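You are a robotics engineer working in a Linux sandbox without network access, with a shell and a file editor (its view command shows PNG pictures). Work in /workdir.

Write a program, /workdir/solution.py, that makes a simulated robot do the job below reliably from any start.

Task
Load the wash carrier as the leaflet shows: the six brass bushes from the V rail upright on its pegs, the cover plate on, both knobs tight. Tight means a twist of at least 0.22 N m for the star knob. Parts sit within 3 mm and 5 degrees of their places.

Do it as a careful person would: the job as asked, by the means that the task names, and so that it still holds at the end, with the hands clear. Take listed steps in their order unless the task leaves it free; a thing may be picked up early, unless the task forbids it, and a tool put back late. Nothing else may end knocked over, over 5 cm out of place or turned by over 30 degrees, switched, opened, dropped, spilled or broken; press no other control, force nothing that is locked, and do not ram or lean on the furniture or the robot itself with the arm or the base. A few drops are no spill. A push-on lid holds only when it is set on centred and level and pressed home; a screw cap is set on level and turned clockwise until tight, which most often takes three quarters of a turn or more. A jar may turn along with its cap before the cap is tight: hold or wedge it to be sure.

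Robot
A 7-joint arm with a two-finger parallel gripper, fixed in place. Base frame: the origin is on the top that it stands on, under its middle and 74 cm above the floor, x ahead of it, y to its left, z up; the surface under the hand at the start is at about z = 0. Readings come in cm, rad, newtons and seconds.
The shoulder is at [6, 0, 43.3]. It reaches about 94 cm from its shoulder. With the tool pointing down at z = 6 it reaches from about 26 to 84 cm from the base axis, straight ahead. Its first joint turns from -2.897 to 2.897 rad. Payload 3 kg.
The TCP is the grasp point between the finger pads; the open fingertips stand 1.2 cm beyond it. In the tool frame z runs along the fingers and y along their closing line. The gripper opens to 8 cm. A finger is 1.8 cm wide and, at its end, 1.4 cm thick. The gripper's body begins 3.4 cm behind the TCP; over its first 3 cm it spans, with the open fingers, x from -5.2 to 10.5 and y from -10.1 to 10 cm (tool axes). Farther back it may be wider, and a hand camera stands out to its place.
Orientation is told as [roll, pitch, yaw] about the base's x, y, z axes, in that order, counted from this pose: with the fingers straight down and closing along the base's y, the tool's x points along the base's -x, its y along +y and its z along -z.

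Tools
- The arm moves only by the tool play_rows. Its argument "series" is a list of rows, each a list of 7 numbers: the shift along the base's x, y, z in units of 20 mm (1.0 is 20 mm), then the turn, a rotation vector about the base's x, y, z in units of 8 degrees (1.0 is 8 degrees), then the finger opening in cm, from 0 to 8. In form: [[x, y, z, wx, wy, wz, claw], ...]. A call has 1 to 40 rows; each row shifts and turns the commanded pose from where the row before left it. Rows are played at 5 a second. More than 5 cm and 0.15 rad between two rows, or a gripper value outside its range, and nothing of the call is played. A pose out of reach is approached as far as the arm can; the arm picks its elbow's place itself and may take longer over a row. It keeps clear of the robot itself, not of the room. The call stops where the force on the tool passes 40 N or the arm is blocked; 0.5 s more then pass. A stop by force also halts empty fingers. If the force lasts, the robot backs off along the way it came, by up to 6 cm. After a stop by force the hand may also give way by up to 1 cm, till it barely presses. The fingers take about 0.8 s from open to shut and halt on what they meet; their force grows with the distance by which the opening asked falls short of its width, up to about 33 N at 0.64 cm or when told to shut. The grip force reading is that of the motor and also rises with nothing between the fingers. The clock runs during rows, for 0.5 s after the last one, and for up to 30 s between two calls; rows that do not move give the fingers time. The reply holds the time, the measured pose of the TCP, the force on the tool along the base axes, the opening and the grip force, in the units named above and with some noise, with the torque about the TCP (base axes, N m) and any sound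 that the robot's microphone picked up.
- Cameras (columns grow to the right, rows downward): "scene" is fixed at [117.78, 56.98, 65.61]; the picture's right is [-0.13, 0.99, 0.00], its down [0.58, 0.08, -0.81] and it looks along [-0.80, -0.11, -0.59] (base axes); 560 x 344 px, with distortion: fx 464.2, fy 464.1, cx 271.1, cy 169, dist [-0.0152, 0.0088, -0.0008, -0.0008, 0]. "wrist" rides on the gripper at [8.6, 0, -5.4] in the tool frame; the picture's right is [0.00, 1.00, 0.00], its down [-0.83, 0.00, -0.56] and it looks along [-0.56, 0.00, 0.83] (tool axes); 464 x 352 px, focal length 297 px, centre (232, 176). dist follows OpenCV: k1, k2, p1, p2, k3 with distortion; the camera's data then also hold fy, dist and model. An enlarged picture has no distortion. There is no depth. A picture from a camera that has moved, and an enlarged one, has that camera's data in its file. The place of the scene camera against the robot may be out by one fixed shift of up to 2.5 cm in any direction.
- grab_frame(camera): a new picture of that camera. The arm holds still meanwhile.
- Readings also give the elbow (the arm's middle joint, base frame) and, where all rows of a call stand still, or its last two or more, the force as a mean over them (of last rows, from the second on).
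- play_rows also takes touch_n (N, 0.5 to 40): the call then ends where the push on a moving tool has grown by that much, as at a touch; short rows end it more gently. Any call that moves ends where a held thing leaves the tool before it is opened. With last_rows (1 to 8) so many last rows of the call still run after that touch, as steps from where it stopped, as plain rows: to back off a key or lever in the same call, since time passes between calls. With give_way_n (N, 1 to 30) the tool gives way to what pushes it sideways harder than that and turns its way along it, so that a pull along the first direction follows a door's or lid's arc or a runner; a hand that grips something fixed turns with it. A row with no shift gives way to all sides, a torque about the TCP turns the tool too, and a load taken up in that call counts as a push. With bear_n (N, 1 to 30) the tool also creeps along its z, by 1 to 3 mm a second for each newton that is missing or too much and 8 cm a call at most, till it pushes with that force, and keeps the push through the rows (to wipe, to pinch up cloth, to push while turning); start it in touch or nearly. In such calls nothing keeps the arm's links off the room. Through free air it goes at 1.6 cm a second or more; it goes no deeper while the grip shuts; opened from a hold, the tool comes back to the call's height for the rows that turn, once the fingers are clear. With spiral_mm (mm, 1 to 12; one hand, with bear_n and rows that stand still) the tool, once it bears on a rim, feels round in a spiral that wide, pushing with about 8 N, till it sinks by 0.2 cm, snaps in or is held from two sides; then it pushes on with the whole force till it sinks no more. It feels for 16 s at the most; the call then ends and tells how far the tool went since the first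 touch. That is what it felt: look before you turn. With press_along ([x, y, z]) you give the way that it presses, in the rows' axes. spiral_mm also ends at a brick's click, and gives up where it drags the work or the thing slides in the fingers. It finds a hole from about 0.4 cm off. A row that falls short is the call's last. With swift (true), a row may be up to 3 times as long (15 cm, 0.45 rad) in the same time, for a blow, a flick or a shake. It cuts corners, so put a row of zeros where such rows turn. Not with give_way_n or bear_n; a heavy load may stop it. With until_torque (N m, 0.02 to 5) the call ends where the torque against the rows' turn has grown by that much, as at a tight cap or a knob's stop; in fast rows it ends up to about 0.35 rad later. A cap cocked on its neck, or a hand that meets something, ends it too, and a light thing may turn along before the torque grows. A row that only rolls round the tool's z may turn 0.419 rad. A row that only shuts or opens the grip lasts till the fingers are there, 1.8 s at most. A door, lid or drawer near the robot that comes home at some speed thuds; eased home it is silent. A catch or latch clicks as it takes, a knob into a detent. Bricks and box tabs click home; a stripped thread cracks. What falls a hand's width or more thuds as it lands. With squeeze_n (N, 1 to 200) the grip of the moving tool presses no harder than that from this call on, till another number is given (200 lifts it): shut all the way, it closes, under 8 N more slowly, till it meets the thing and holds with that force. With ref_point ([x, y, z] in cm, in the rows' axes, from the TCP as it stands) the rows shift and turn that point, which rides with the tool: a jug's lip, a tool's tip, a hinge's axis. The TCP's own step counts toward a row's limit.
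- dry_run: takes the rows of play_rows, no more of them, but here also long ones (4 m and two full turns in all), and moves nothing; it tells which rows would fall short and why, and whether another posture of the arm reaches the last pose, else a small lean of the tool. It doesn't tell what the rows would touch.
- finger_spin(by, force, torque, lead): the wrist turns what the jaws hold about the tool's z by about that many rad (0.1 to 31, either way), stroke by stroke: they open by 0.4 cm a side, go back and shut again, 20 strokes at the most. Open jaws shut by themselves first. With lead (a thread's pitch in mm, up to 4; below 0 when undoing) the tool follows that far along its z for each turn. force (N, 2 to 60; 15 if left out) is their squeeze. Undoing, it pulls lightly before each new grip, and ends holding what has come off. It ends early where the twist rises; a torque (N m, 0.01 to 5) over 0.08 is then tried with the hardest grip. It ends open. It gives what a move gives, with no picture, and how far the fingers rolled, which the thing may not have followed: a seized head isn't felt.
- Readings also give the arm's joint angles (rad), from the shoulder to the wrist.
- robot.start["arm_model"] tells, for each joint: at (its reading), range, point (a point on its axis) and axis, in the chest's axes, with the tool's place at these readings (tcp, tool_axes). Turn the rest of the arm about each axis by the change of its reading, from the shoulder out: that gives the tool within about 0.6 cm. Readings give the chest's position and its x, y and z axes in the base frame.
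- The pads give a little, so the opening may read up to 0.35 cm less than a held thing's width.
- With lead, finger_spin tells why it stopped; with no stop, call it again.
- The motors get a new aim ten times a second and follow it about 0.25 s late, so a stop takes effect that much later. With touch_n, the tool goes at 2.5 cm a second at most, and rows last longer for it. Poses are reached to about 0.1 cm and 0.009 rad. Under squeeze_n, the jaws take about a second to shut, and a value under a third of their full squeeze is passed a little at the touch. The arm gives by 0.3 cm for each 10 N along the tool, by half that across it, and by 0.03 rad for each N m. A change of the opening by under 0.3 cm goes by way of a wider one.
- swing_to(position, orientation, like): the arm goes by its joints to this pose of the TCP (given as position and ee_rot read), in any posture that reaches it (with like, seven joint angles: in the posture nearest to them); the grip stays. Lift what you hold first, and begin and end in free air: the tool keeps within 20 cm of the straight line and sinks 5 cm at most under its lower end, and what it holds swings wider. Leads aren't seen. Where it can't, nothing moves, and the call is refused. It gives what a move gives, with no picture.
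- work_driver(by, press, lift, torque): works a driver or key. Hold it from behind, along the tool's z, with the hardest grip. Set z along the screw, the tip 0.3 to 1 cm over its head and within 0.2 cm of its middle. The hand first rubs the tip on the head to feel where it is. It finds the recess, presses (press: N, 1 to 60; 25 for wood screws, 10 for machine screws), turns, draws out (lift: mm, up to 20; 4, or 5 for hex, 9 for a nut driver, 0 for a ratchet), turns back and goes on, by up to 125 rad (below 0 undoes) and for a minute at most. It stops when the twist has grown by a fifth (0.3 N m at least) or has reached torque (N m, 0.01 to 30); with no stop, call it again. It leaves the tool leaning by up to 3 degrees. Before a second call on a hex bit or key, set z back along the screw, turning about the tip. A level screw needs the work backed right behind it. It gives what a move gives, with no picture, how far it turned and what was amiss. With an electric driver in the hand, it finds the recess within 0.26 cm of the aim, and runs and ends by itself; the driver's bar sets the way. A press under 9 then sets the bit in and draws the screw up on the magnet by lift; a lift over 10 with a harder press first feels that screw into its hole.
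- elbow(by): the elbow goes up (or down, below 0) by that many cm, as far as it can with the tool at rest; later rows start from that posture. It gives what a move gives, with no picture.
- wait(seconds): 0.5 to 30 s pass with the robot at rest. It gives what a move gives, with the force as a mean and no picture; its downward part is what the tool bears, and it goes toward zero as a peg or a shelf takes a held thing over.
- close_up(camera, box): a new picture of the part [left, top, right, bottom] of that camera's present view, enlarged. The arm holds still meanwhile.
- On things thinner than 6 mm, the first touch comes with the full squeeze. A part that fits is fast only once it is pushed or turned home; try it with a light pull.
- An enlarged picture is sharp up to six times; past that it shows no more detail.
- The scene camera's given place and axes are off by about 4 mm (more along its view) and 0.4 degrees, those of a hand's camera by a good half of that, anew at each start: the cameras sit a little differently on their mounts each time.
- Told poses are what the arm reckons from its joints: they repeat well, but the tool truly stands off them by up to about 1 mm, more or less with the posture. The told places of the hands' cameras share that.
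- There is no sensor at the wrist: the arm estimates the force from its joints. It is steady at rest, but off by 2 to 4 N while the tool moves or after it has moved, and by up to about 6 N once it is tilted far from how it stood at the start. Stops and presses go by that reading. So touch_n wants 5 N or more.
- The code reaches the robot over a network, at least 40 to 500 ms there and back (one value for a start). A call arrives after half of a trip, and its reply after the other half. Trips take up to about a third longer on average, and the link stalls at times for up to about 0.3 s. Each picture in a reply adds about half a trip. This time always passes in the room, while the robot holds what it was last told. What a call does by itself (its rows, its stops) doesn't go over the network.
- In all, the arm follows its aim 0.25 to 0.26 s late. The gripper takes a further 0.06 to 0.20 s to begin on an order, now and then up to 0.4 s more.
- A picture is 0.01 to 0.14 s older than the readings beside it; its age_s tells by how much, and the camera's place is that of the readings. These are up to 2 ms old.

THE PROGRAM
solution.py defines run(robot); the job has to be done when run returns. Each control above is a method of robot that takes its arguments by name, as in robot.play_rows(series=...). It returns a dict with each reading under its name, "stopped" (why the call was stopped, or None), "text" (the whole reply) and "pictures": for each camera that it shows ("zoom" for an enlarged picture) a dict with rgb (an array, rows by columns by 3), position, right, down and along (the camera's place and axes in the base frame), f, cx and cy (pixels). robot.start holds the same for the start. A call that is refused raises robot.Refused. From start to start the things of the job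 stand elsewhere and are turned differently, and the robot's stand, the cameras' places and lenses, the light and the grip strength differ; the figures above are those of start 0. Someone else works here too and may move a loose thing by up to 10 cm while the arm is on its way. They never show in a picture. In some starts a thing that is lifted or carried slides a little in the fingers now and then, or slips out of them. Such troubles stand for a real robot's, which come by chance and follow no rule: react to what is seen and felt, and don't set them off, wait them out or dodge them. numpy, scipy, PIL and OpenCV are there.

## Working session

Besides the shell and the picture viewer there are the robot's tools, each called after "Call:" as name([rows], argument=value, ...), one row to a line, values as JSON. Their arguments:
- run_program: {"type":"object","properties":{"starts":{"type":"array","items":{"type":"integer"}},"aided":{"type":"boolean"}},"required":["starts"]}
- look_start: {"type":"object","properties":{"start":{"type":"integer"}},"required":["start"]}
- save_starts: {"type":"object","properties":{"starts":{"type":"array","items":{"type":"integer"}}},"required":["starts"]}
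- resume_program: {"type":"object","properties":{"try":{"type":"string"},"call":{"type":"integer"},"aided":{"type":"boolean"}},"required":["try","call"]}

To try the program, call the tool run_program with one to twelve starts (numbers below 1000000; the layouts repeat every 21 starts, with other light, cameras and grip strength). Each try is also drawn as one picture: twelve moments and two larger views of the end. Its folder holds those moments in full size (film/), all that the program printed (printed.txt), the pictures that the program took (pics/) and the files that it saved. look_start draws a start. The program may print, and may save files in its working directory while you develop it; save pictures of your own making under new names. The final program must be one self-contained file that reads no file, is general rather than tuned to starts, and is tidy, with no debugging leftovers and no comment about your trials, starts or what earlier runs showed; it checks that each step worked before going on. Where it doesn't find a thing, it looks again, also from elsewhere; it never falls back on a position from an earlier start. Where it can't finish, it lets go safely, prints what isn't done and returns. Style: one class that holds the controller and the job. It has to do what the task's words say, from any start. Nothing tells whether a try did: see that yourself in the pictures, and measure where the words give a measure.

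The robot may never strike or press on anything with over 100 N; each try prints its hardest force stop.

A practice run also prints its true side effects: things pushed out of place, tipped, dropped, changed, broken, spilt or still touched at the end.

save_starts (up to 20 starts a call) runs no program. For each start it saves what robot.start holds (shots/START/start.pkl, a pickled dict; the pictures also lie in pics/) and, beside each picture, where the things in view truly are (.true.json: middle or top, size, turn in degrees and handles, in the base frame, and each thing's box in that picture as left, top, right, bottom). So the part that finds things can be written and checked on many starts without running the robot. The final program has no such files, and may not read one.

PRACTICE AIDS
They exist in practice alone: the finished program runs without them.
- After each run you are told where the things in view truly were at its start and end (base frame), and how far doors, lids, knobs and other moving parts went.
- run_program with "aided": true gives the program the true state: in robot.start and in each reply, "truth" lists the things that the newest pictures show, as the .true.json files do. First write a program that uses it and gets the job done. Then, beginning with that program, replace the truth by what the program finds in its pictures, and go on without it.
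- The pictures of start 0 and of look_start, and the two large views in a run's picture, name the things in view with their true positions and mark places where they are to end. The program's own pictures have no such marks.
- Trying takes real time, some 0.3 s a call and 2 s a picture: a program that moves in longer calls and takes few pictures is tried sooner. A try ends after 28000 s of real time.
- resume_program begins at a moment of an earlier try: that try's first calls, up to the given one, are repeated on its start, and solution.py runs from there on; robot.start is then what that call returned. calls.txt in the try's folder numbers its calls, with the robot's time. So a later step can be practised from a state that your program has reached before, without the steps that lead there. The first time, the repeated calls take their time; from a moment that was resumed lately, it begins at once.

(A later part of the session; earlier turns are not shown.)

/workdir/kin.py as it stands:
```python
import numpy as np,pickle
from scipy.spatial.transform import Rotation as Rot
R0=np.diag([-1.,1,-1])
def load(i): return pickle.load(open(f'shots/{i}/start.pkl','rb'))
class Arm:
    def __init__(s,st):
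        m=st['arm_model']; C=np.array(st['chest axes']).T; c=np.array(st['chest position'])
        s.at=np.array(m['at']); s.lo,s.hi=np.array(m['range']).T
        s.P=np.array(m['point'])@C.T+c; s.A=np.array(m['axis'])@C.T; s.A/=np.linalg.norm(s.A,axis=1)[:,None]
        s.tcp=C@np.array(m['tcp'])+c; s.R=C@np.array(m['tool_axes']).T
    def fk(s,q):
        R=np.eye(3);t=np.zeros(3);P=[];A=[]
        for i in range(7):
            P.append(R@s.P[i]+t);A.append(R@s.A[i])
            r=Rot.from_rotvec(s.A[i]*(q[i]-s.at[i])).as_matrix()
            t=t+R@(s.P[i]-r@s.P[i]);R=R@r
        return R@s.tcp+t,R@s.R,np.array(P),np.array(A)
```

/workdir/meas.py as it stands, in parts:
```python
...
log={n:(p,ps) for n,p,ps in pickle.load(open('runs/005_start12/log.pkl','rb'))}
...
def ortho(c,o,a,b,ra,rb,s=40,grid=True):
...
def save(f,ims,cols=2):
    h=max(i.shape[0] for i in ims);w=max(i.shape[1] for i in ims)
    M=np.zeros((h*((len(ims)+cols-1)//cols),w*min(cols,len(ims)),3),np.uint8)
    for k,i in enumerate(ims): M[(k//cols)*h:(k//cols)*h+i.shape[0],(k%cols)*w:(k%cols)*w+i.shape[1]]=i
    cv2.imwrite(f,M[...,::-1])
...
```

View /workdir/tmp/m.png

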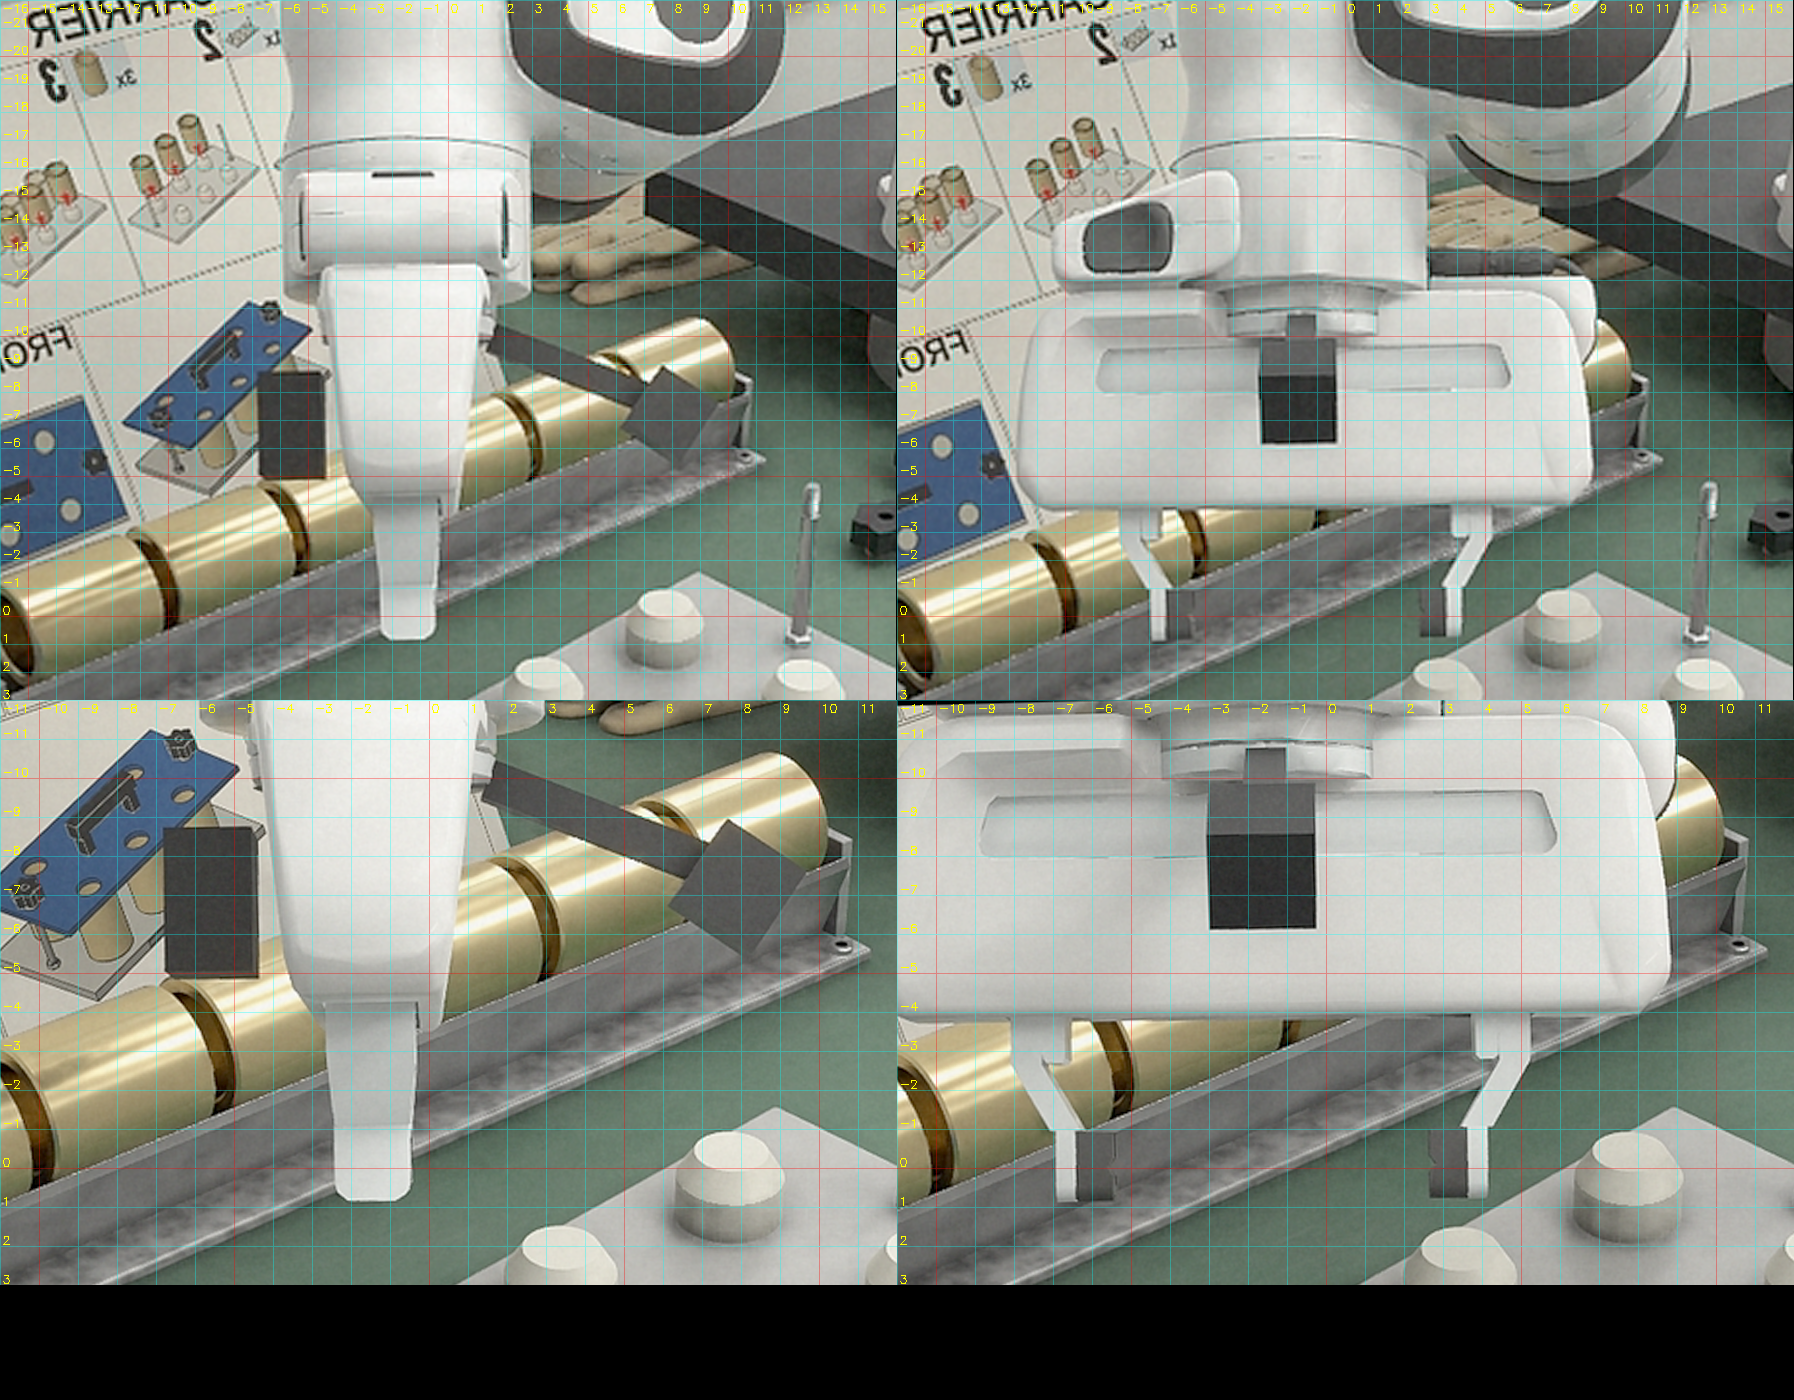

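View /workdir/tmp/m2.png

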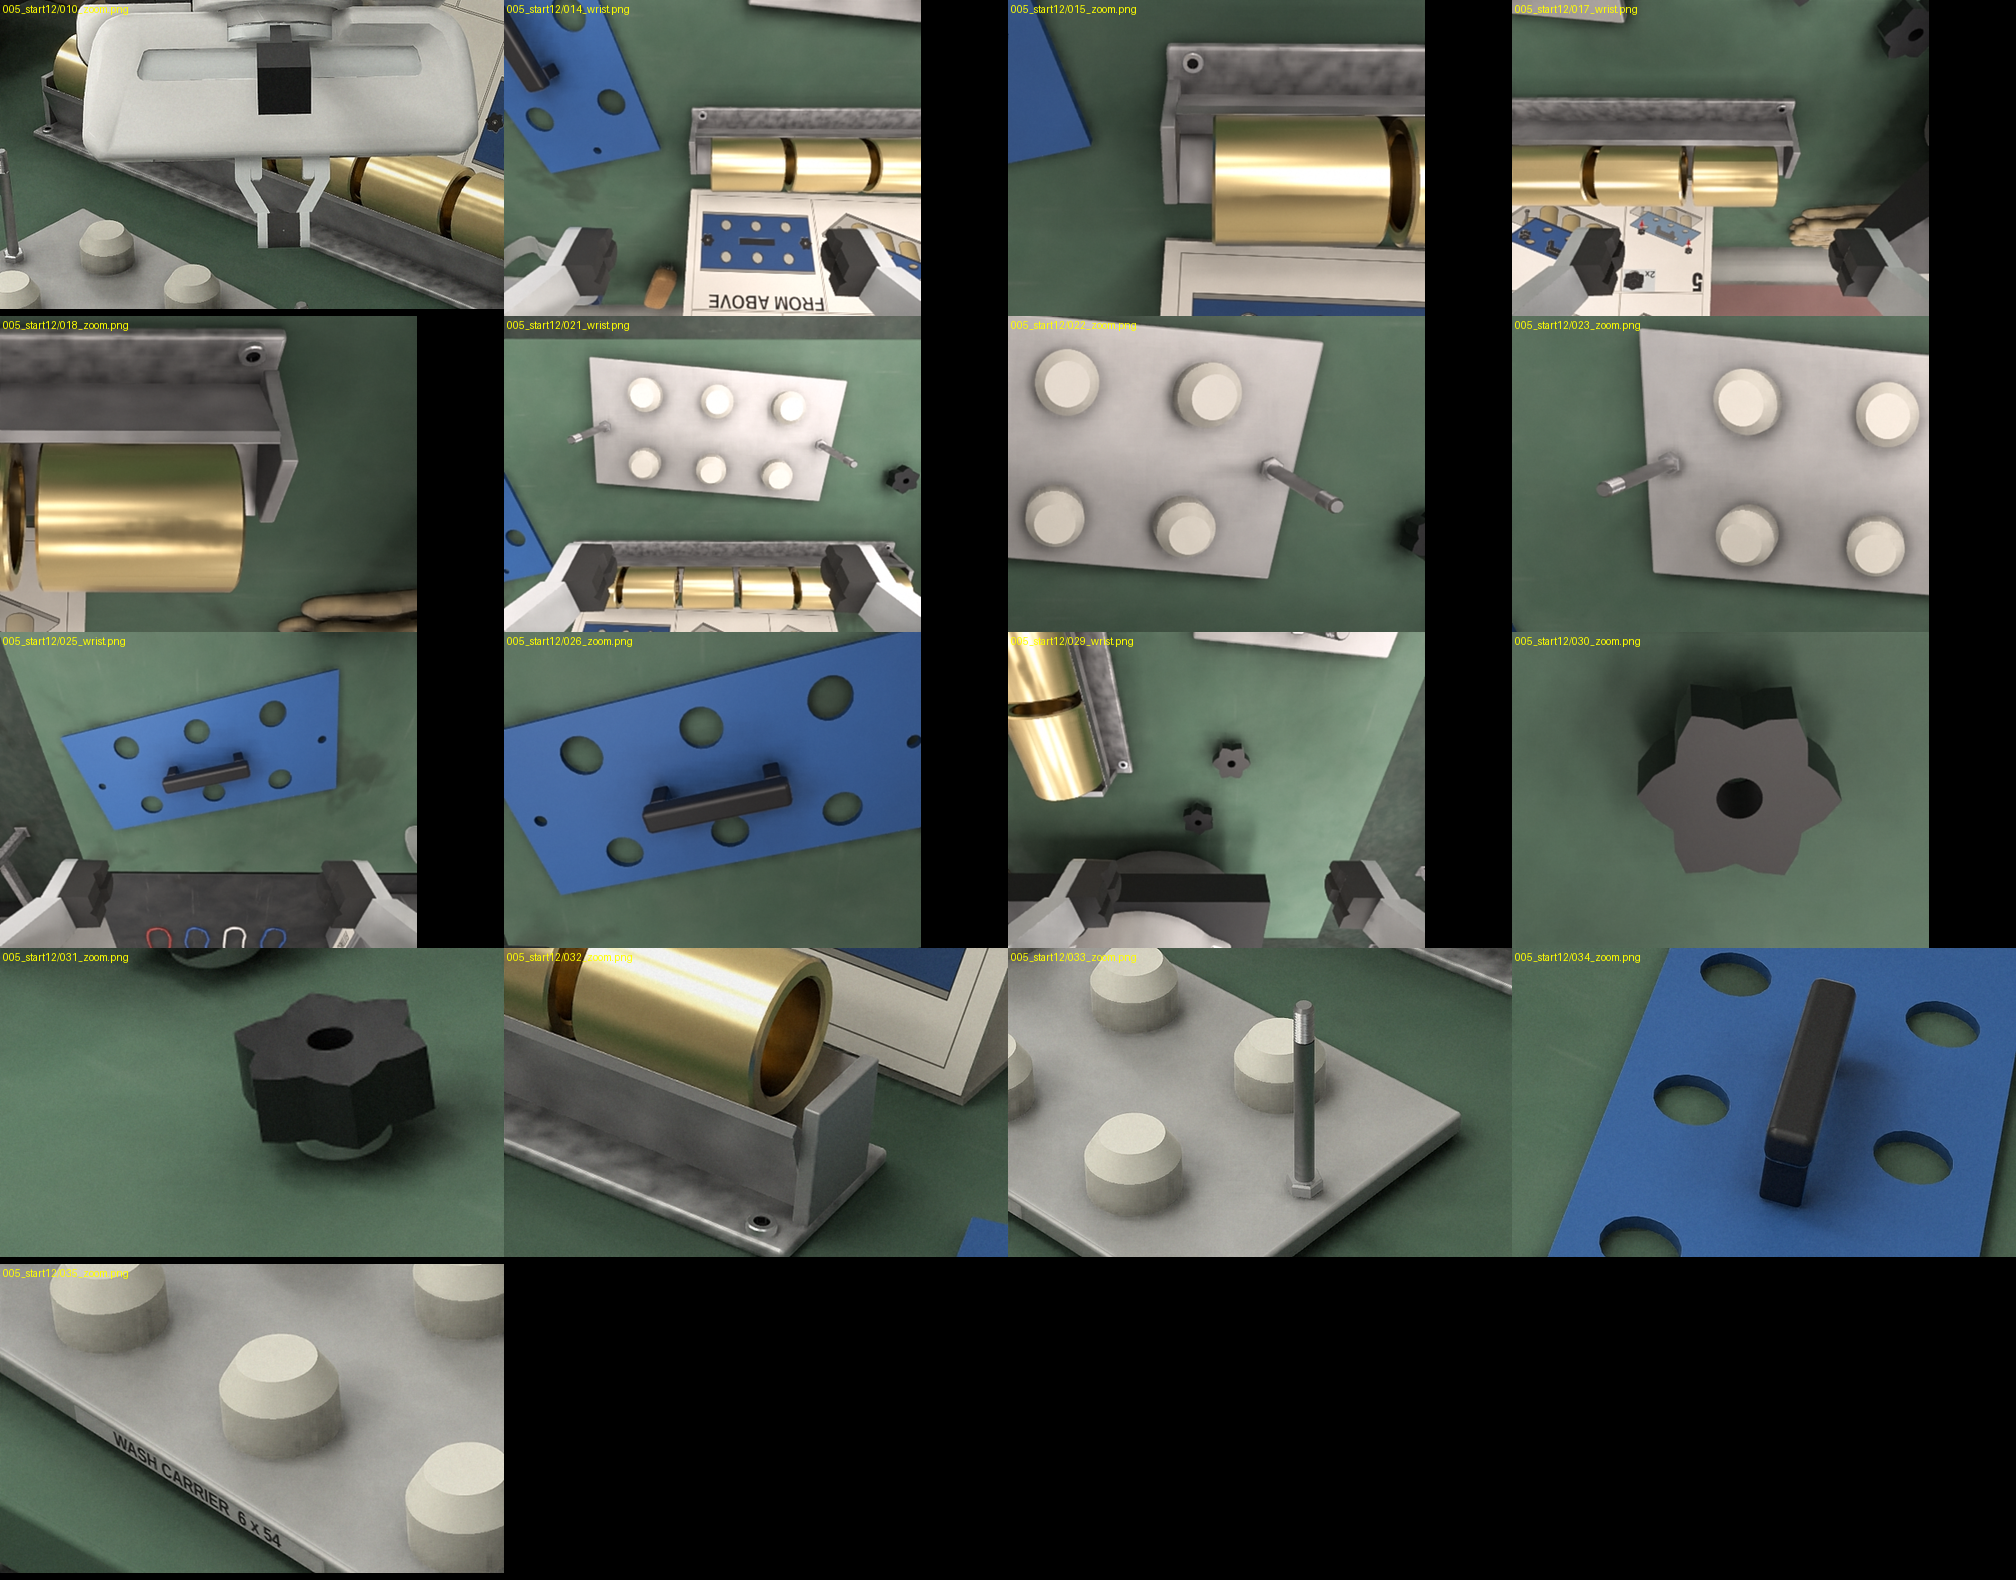

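```bash
cd /workdir; cat > tmp/a.py <<'E'
import sys; sys.path.insert(0,'.')
from meas import *
def fr(y): y=np.radians(y); return np.array([np.cos(y),np.sin(y),0]),np.array([-np.sin(y),np.cos(y),0])
a,b=fr(-5); c=log['car'][0]
ims=[ortho(c,[51.1,-15.1,z],a,-b,(-17,17),(-9,9),27) for z in (1.0,3.5)]
a,b=fr(104); c=log['cov'][0]
ims+=[ortho(c,[87.2,-6.6,z],a,-b,(-17,17),(-9,9),27) for z in (.4,4.4)]
ims+=[ortho(log['railend_z'][0],[70,5,z],[1,0,0],[0,-1,0],(-10,7),(-6,6),40) for z in (.5,4.5)]
save('tmp/m.png',ims)
E
python3 tmp/a.py
```

```text
(no output)
```

View /workdir/tmp/m.png

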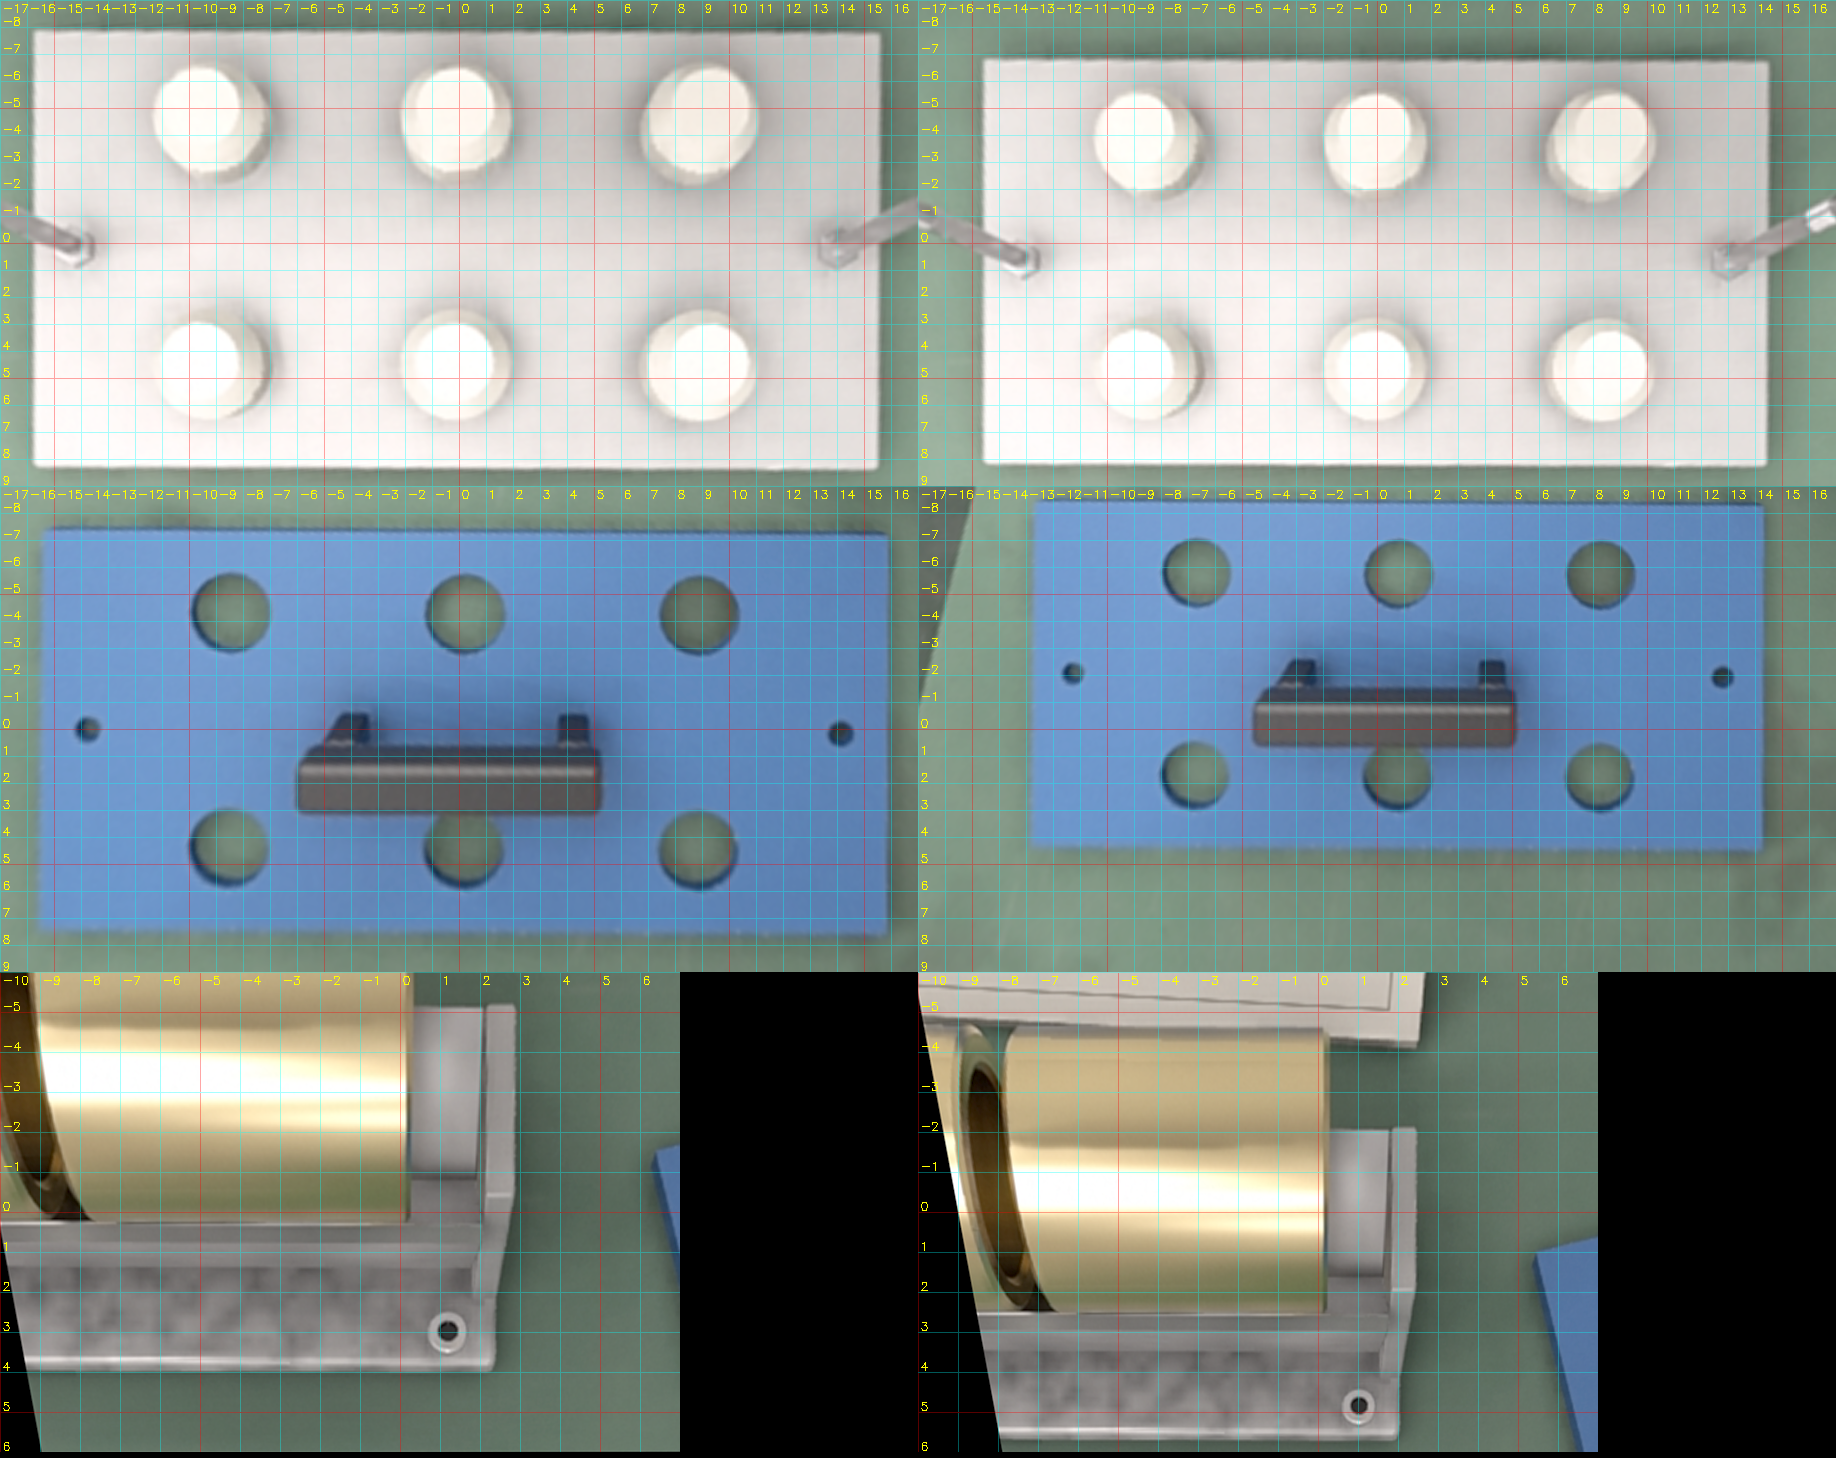

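```bash
cd /workdir; cat > tmp/a.py <<'E'
import sys; sys.path.insert(0,'.')
from meas import *
from kin import load
import json
from scipy.optimize import least_squares
def fr(y): y=np.radians(y); return np.array([[np.cos(y),-np.sin(y),0],[np.sin(y),np.cos(y),0],[0,0,1]])
def projd(c,X):
    d=np.asarray(X,float)-c['position']; w=d@c['along']; x=d@c['right']/w; y=d@c['down']/w
    if 'dist' in c:
        k1,k2,p1,p2,k3=c['dist']; r=x*x+y*y; s=1+k1*r+k2*r*r+k3*r**3
        x,y=x*s+2*p1*x*y+p2*(r+2*x*x),y*s+p1*(r+2*y*y)+2*p2*x*y
    return np.stack([c['cx']+c['f']*x,c['cy']+c.get('fy',c['f'])*y],-1)
def truecam(i):
    d=load(i); c=dict(d['pictures']['scene']); T=json.load(open(f'shots/{i}/pics/000_scene.true.json'))['things']
    def res(s):
        cc=dict(c); cc['position']=c['position']+s; o=[]
        for t in T:
            if t['name'] in('wash carrier','blue cover plate','star knob') and 'box' in t:
                P=np.array([[a,b,e] for a in(-.5,.5) for b in (-.5,.5) for e in(-.5,.5)])*t['size']@fr(t['yaw']).T+t['centre']
                uv=projd(cc,P); o+=list(np.r_[uv.min(0),uv.max(0)]-t['box'])
        return o
    r=least_squares(res,np.zeros(3),loss='soft_l1'); c['position']=c['position']+r.x
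    return c,T,r.x,np.abs(r.fun).mean()
def line(im,c,P,s,col):
    for a,b in zip(P[:-1],P[1:]):
        uv=projd(c,np.linspace(a,b,20))
        cv2.polylines(im,[np.int32(((uv+.0)*s)*16)],False,col,1,cv2.LINE_AA,4)
if __name__=='__main__':
  ims=[]
  for i in [0,7,15,8,12,19]:
    c,T,s,e=truecam(i); print(i,s.round(2),e,c['dist'])
    S=1.7; im=cv2.resize(c['rgb'],None,fx=S,fy=S,interpolation=cv2.INTER_CUBIC)
    for z in (7,10): line(im,c,np.array([[14,14,z],[14,-14,z],[-14,-14,z],[-14,14,z],[14,14,z]]),S,(255,0,0))
    for t in T:
        if t['name']=='leaflet':
            o=np.array(t['centre'])*[1,1,0]
            line(im,c,np.array([[-21,-9.65,0],[21,-9.65,0],[21,3,26.5],[-21,3,26.5],[-21,-9.65,0],[21,-9.65,0],[21,9.65,0]])@fr(t['yaw']).T+o,S,(255,0,255))
    b=np.array([t['centre'] for t in T if t['name']=='brass bush']); o=b.mean(0)*[1,1,0]; d=b[-1]-b[0]; F=fr(np.degrees(np.arctan2(d[1],d[0])))
    line(im,c,np.array([[-55,-32,0],[62,-32,0],[62,42,0],[-55,42,0],[-55,-32,0]])@F.T+o,S,(0,255,255))
    ims.append(im)
  save('tmp/m.png',ims)
E
cp tmp/a.py scn.py; python3 scn.py
```

```text
0 [ 0.85 -1.02  0.5 ] 2.792659599381624 [-0.0152  0.0088 -0.0008 -0.0008  0.    ]
7 [ 0.91 -1.76  0.97] 2.8470337562862564 [-0.0152  0.0088 -0.0008 -0.0008  0.    ]
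15 [ 0.11 -0.74  0.12] 3.1528900813216296 [-0.0152  0.0088 -0.0008 -0.0008  0.    ]
8 [-2.45  1.27  2.97] 2.9470012623803905 [-0.0152  0.0088 -0.0008 -0.0008  0.    ]
12 [-0.51 -1.73  0.28] 3.5795472762395466 [-0.0152  0.0088 -0.0008 -0.0008  0.    ]
19 [-0.99 -0.89  1.74] 3.030093550269735 [-0.0152  0.0088 -0.0008 -0.0008  0.    ]
```

View /workdir/tmp/m.png

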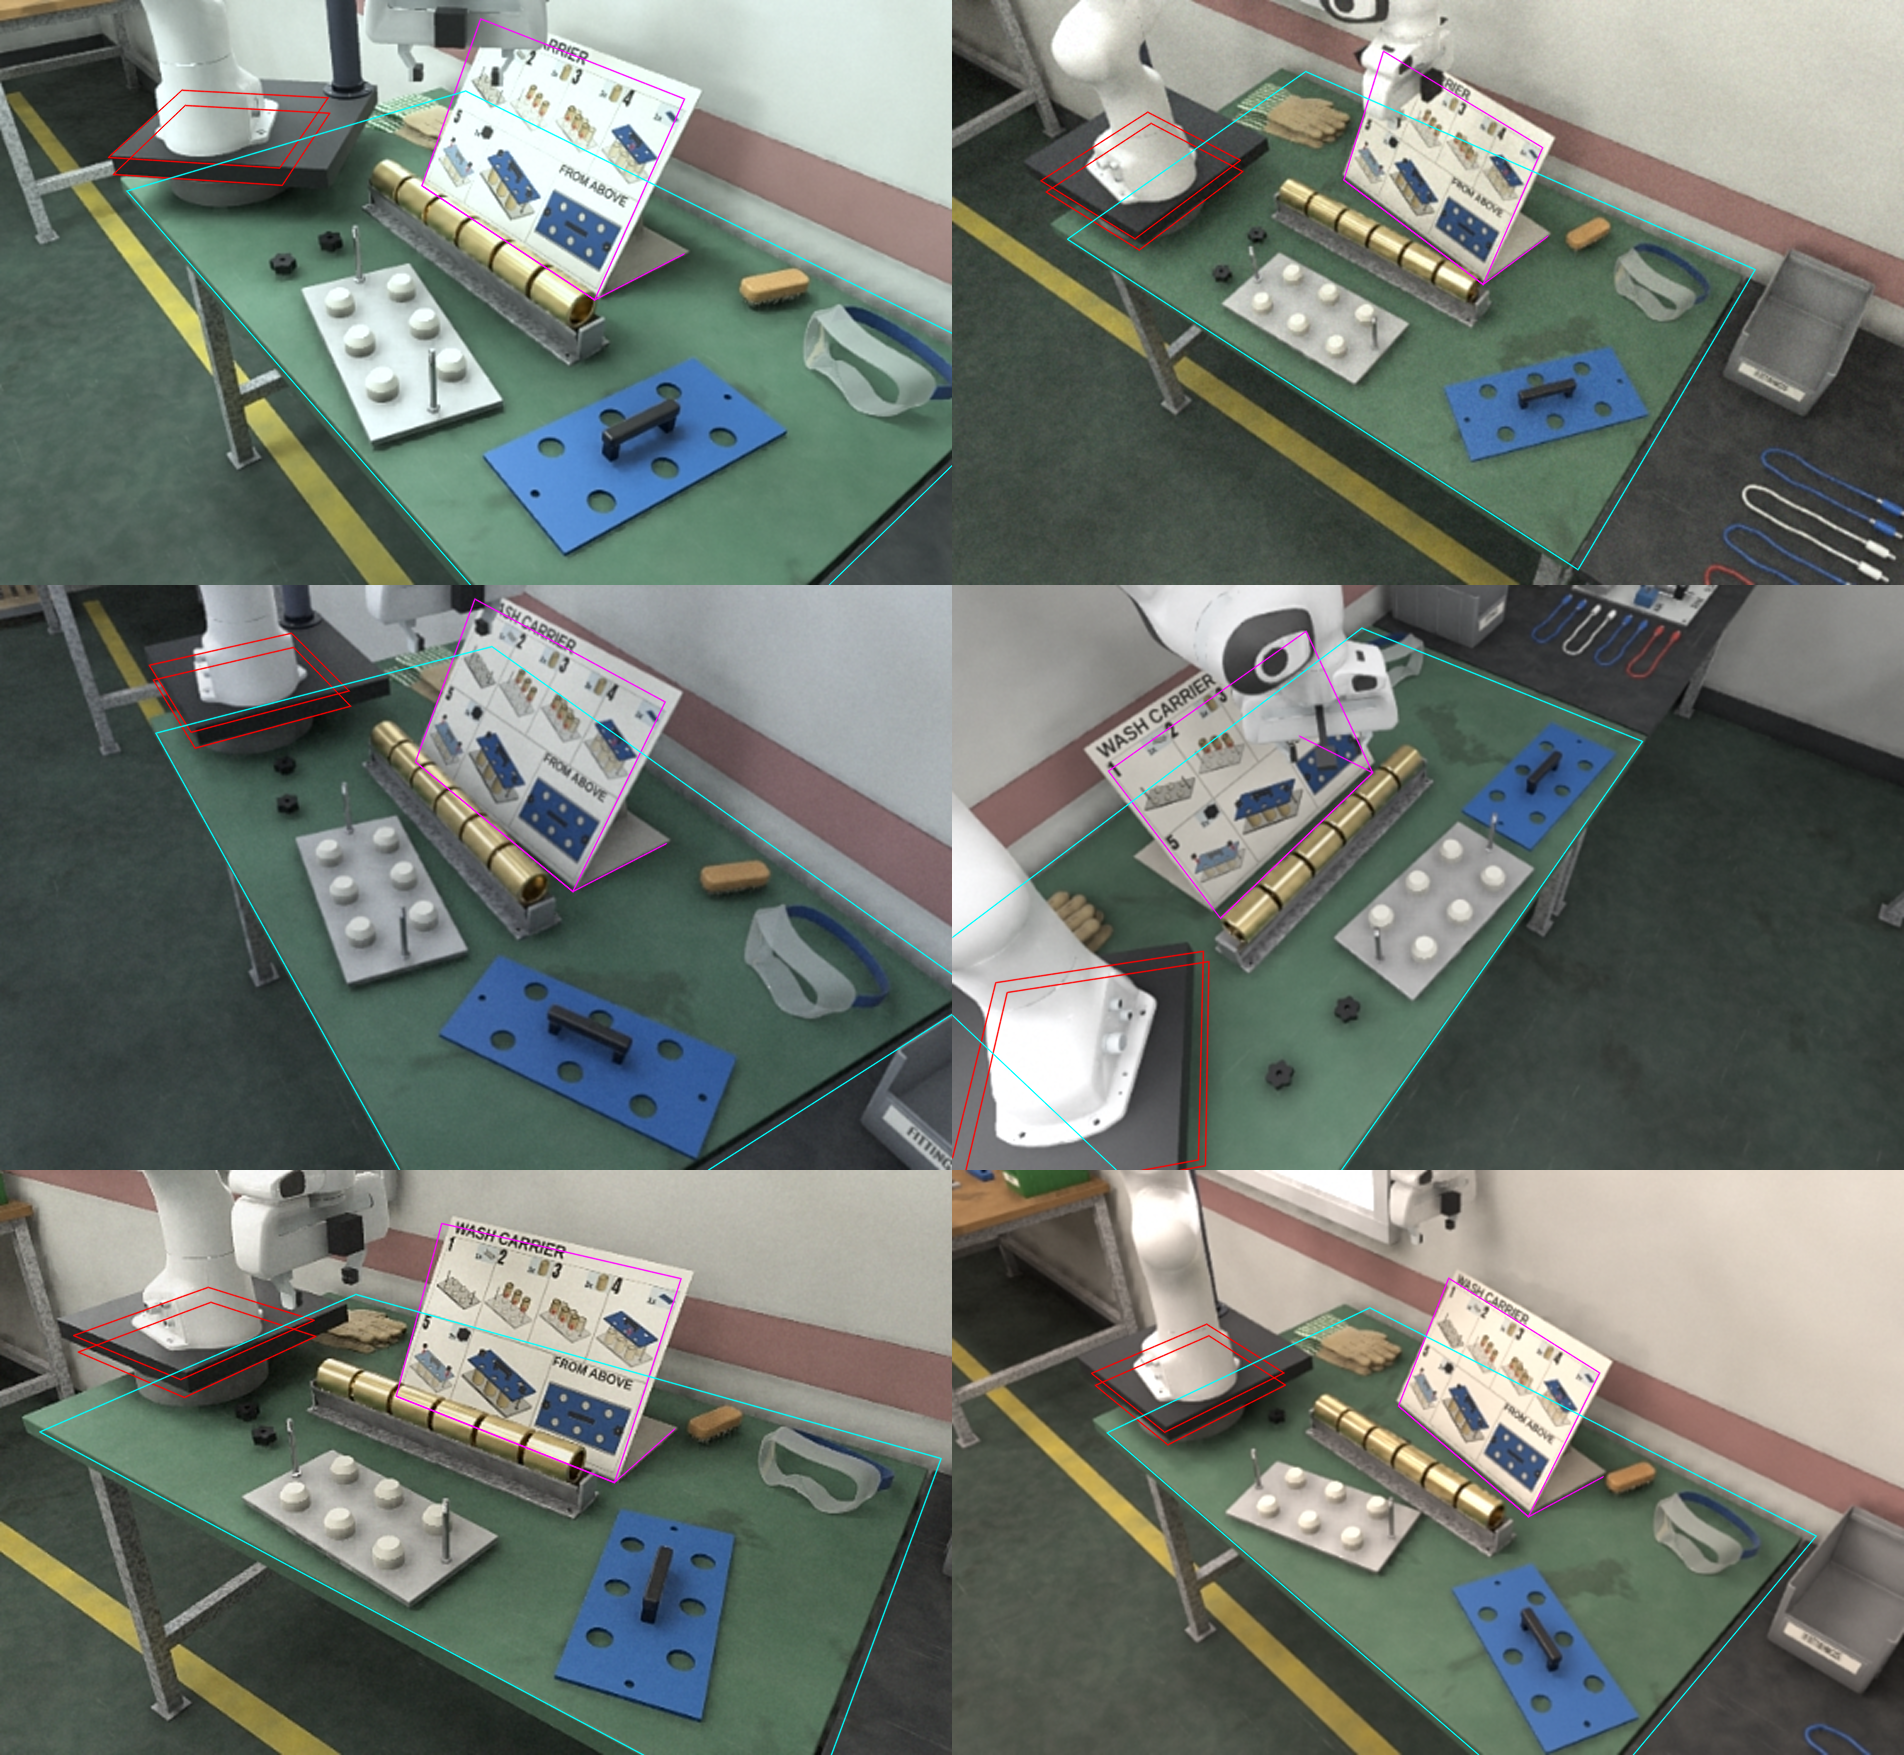

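```bash
cd /workdir; cat > tmp/a.py <<'E'
import sys; sys.path.insert(0,'.')
from scn import *
ims=[]
for i in [2,7,15,8,12,17]:
    c,T,s,e=truecam(i)
    if i==12: pass
    S=2.2; im=cv2.resize(c['rgb'],None,fx=S,fy=S,interpolation=cv2.INTER_CUBIC)
    for z in (7,10): line(im,c,np.array([[15,24,z],[15,-14,z],[-17,-14,z],[-17,24,z],[15,24,z]]),S,(255,0,0))
    line(im,c,np.array([[-10,18,10],[-10,18,60]]),S,(255,255,0))
    th=np.linspace(0,6.3,30); line(im,c,np.c_[13*np.cos(th),13*np.sin(th),0*th],S,(0,255,255))
    u=projd(c,np.array([0,3,10.]))*S; x0=int(max(0,u[0]-300)); y0=int(np.clip(u[1]-220,0,im.shape[0]-440))
    ims.append(im[y0:y0+440,x0:x0+600])
c=log['knob'][0]; im=cv2.resize(c['rgb'],None,fx=1.25,fy=1.25)
for z in (7,10): line(im,c,np.array([[15,24,z],[15,-14,z],[-17,-14,z]]),1.25,(255,0,0))
line(im,c,np.c_[13*np.cos(th),13*np.sin(th),0*th],1.25,(0,255,255)); ims.append(im)
ims.append(ortho(log['s_stud'][0],[51.1+13.9*.996,-15.1-13.9*.087,0],log['s_stud'][0]['right'],[0,0,-1],(-7,3),(-12,0),36))
ims.append(ortho(log['s_knob'][0],[25.6,-9.2,0],log['s_stud'][0]['right'],[0,0,-1],(-5,2),(-5,0.5),80))
save('tmp/m.png',ims,3)
E
python3 tmp/a.py
```

```text
(no output)
```

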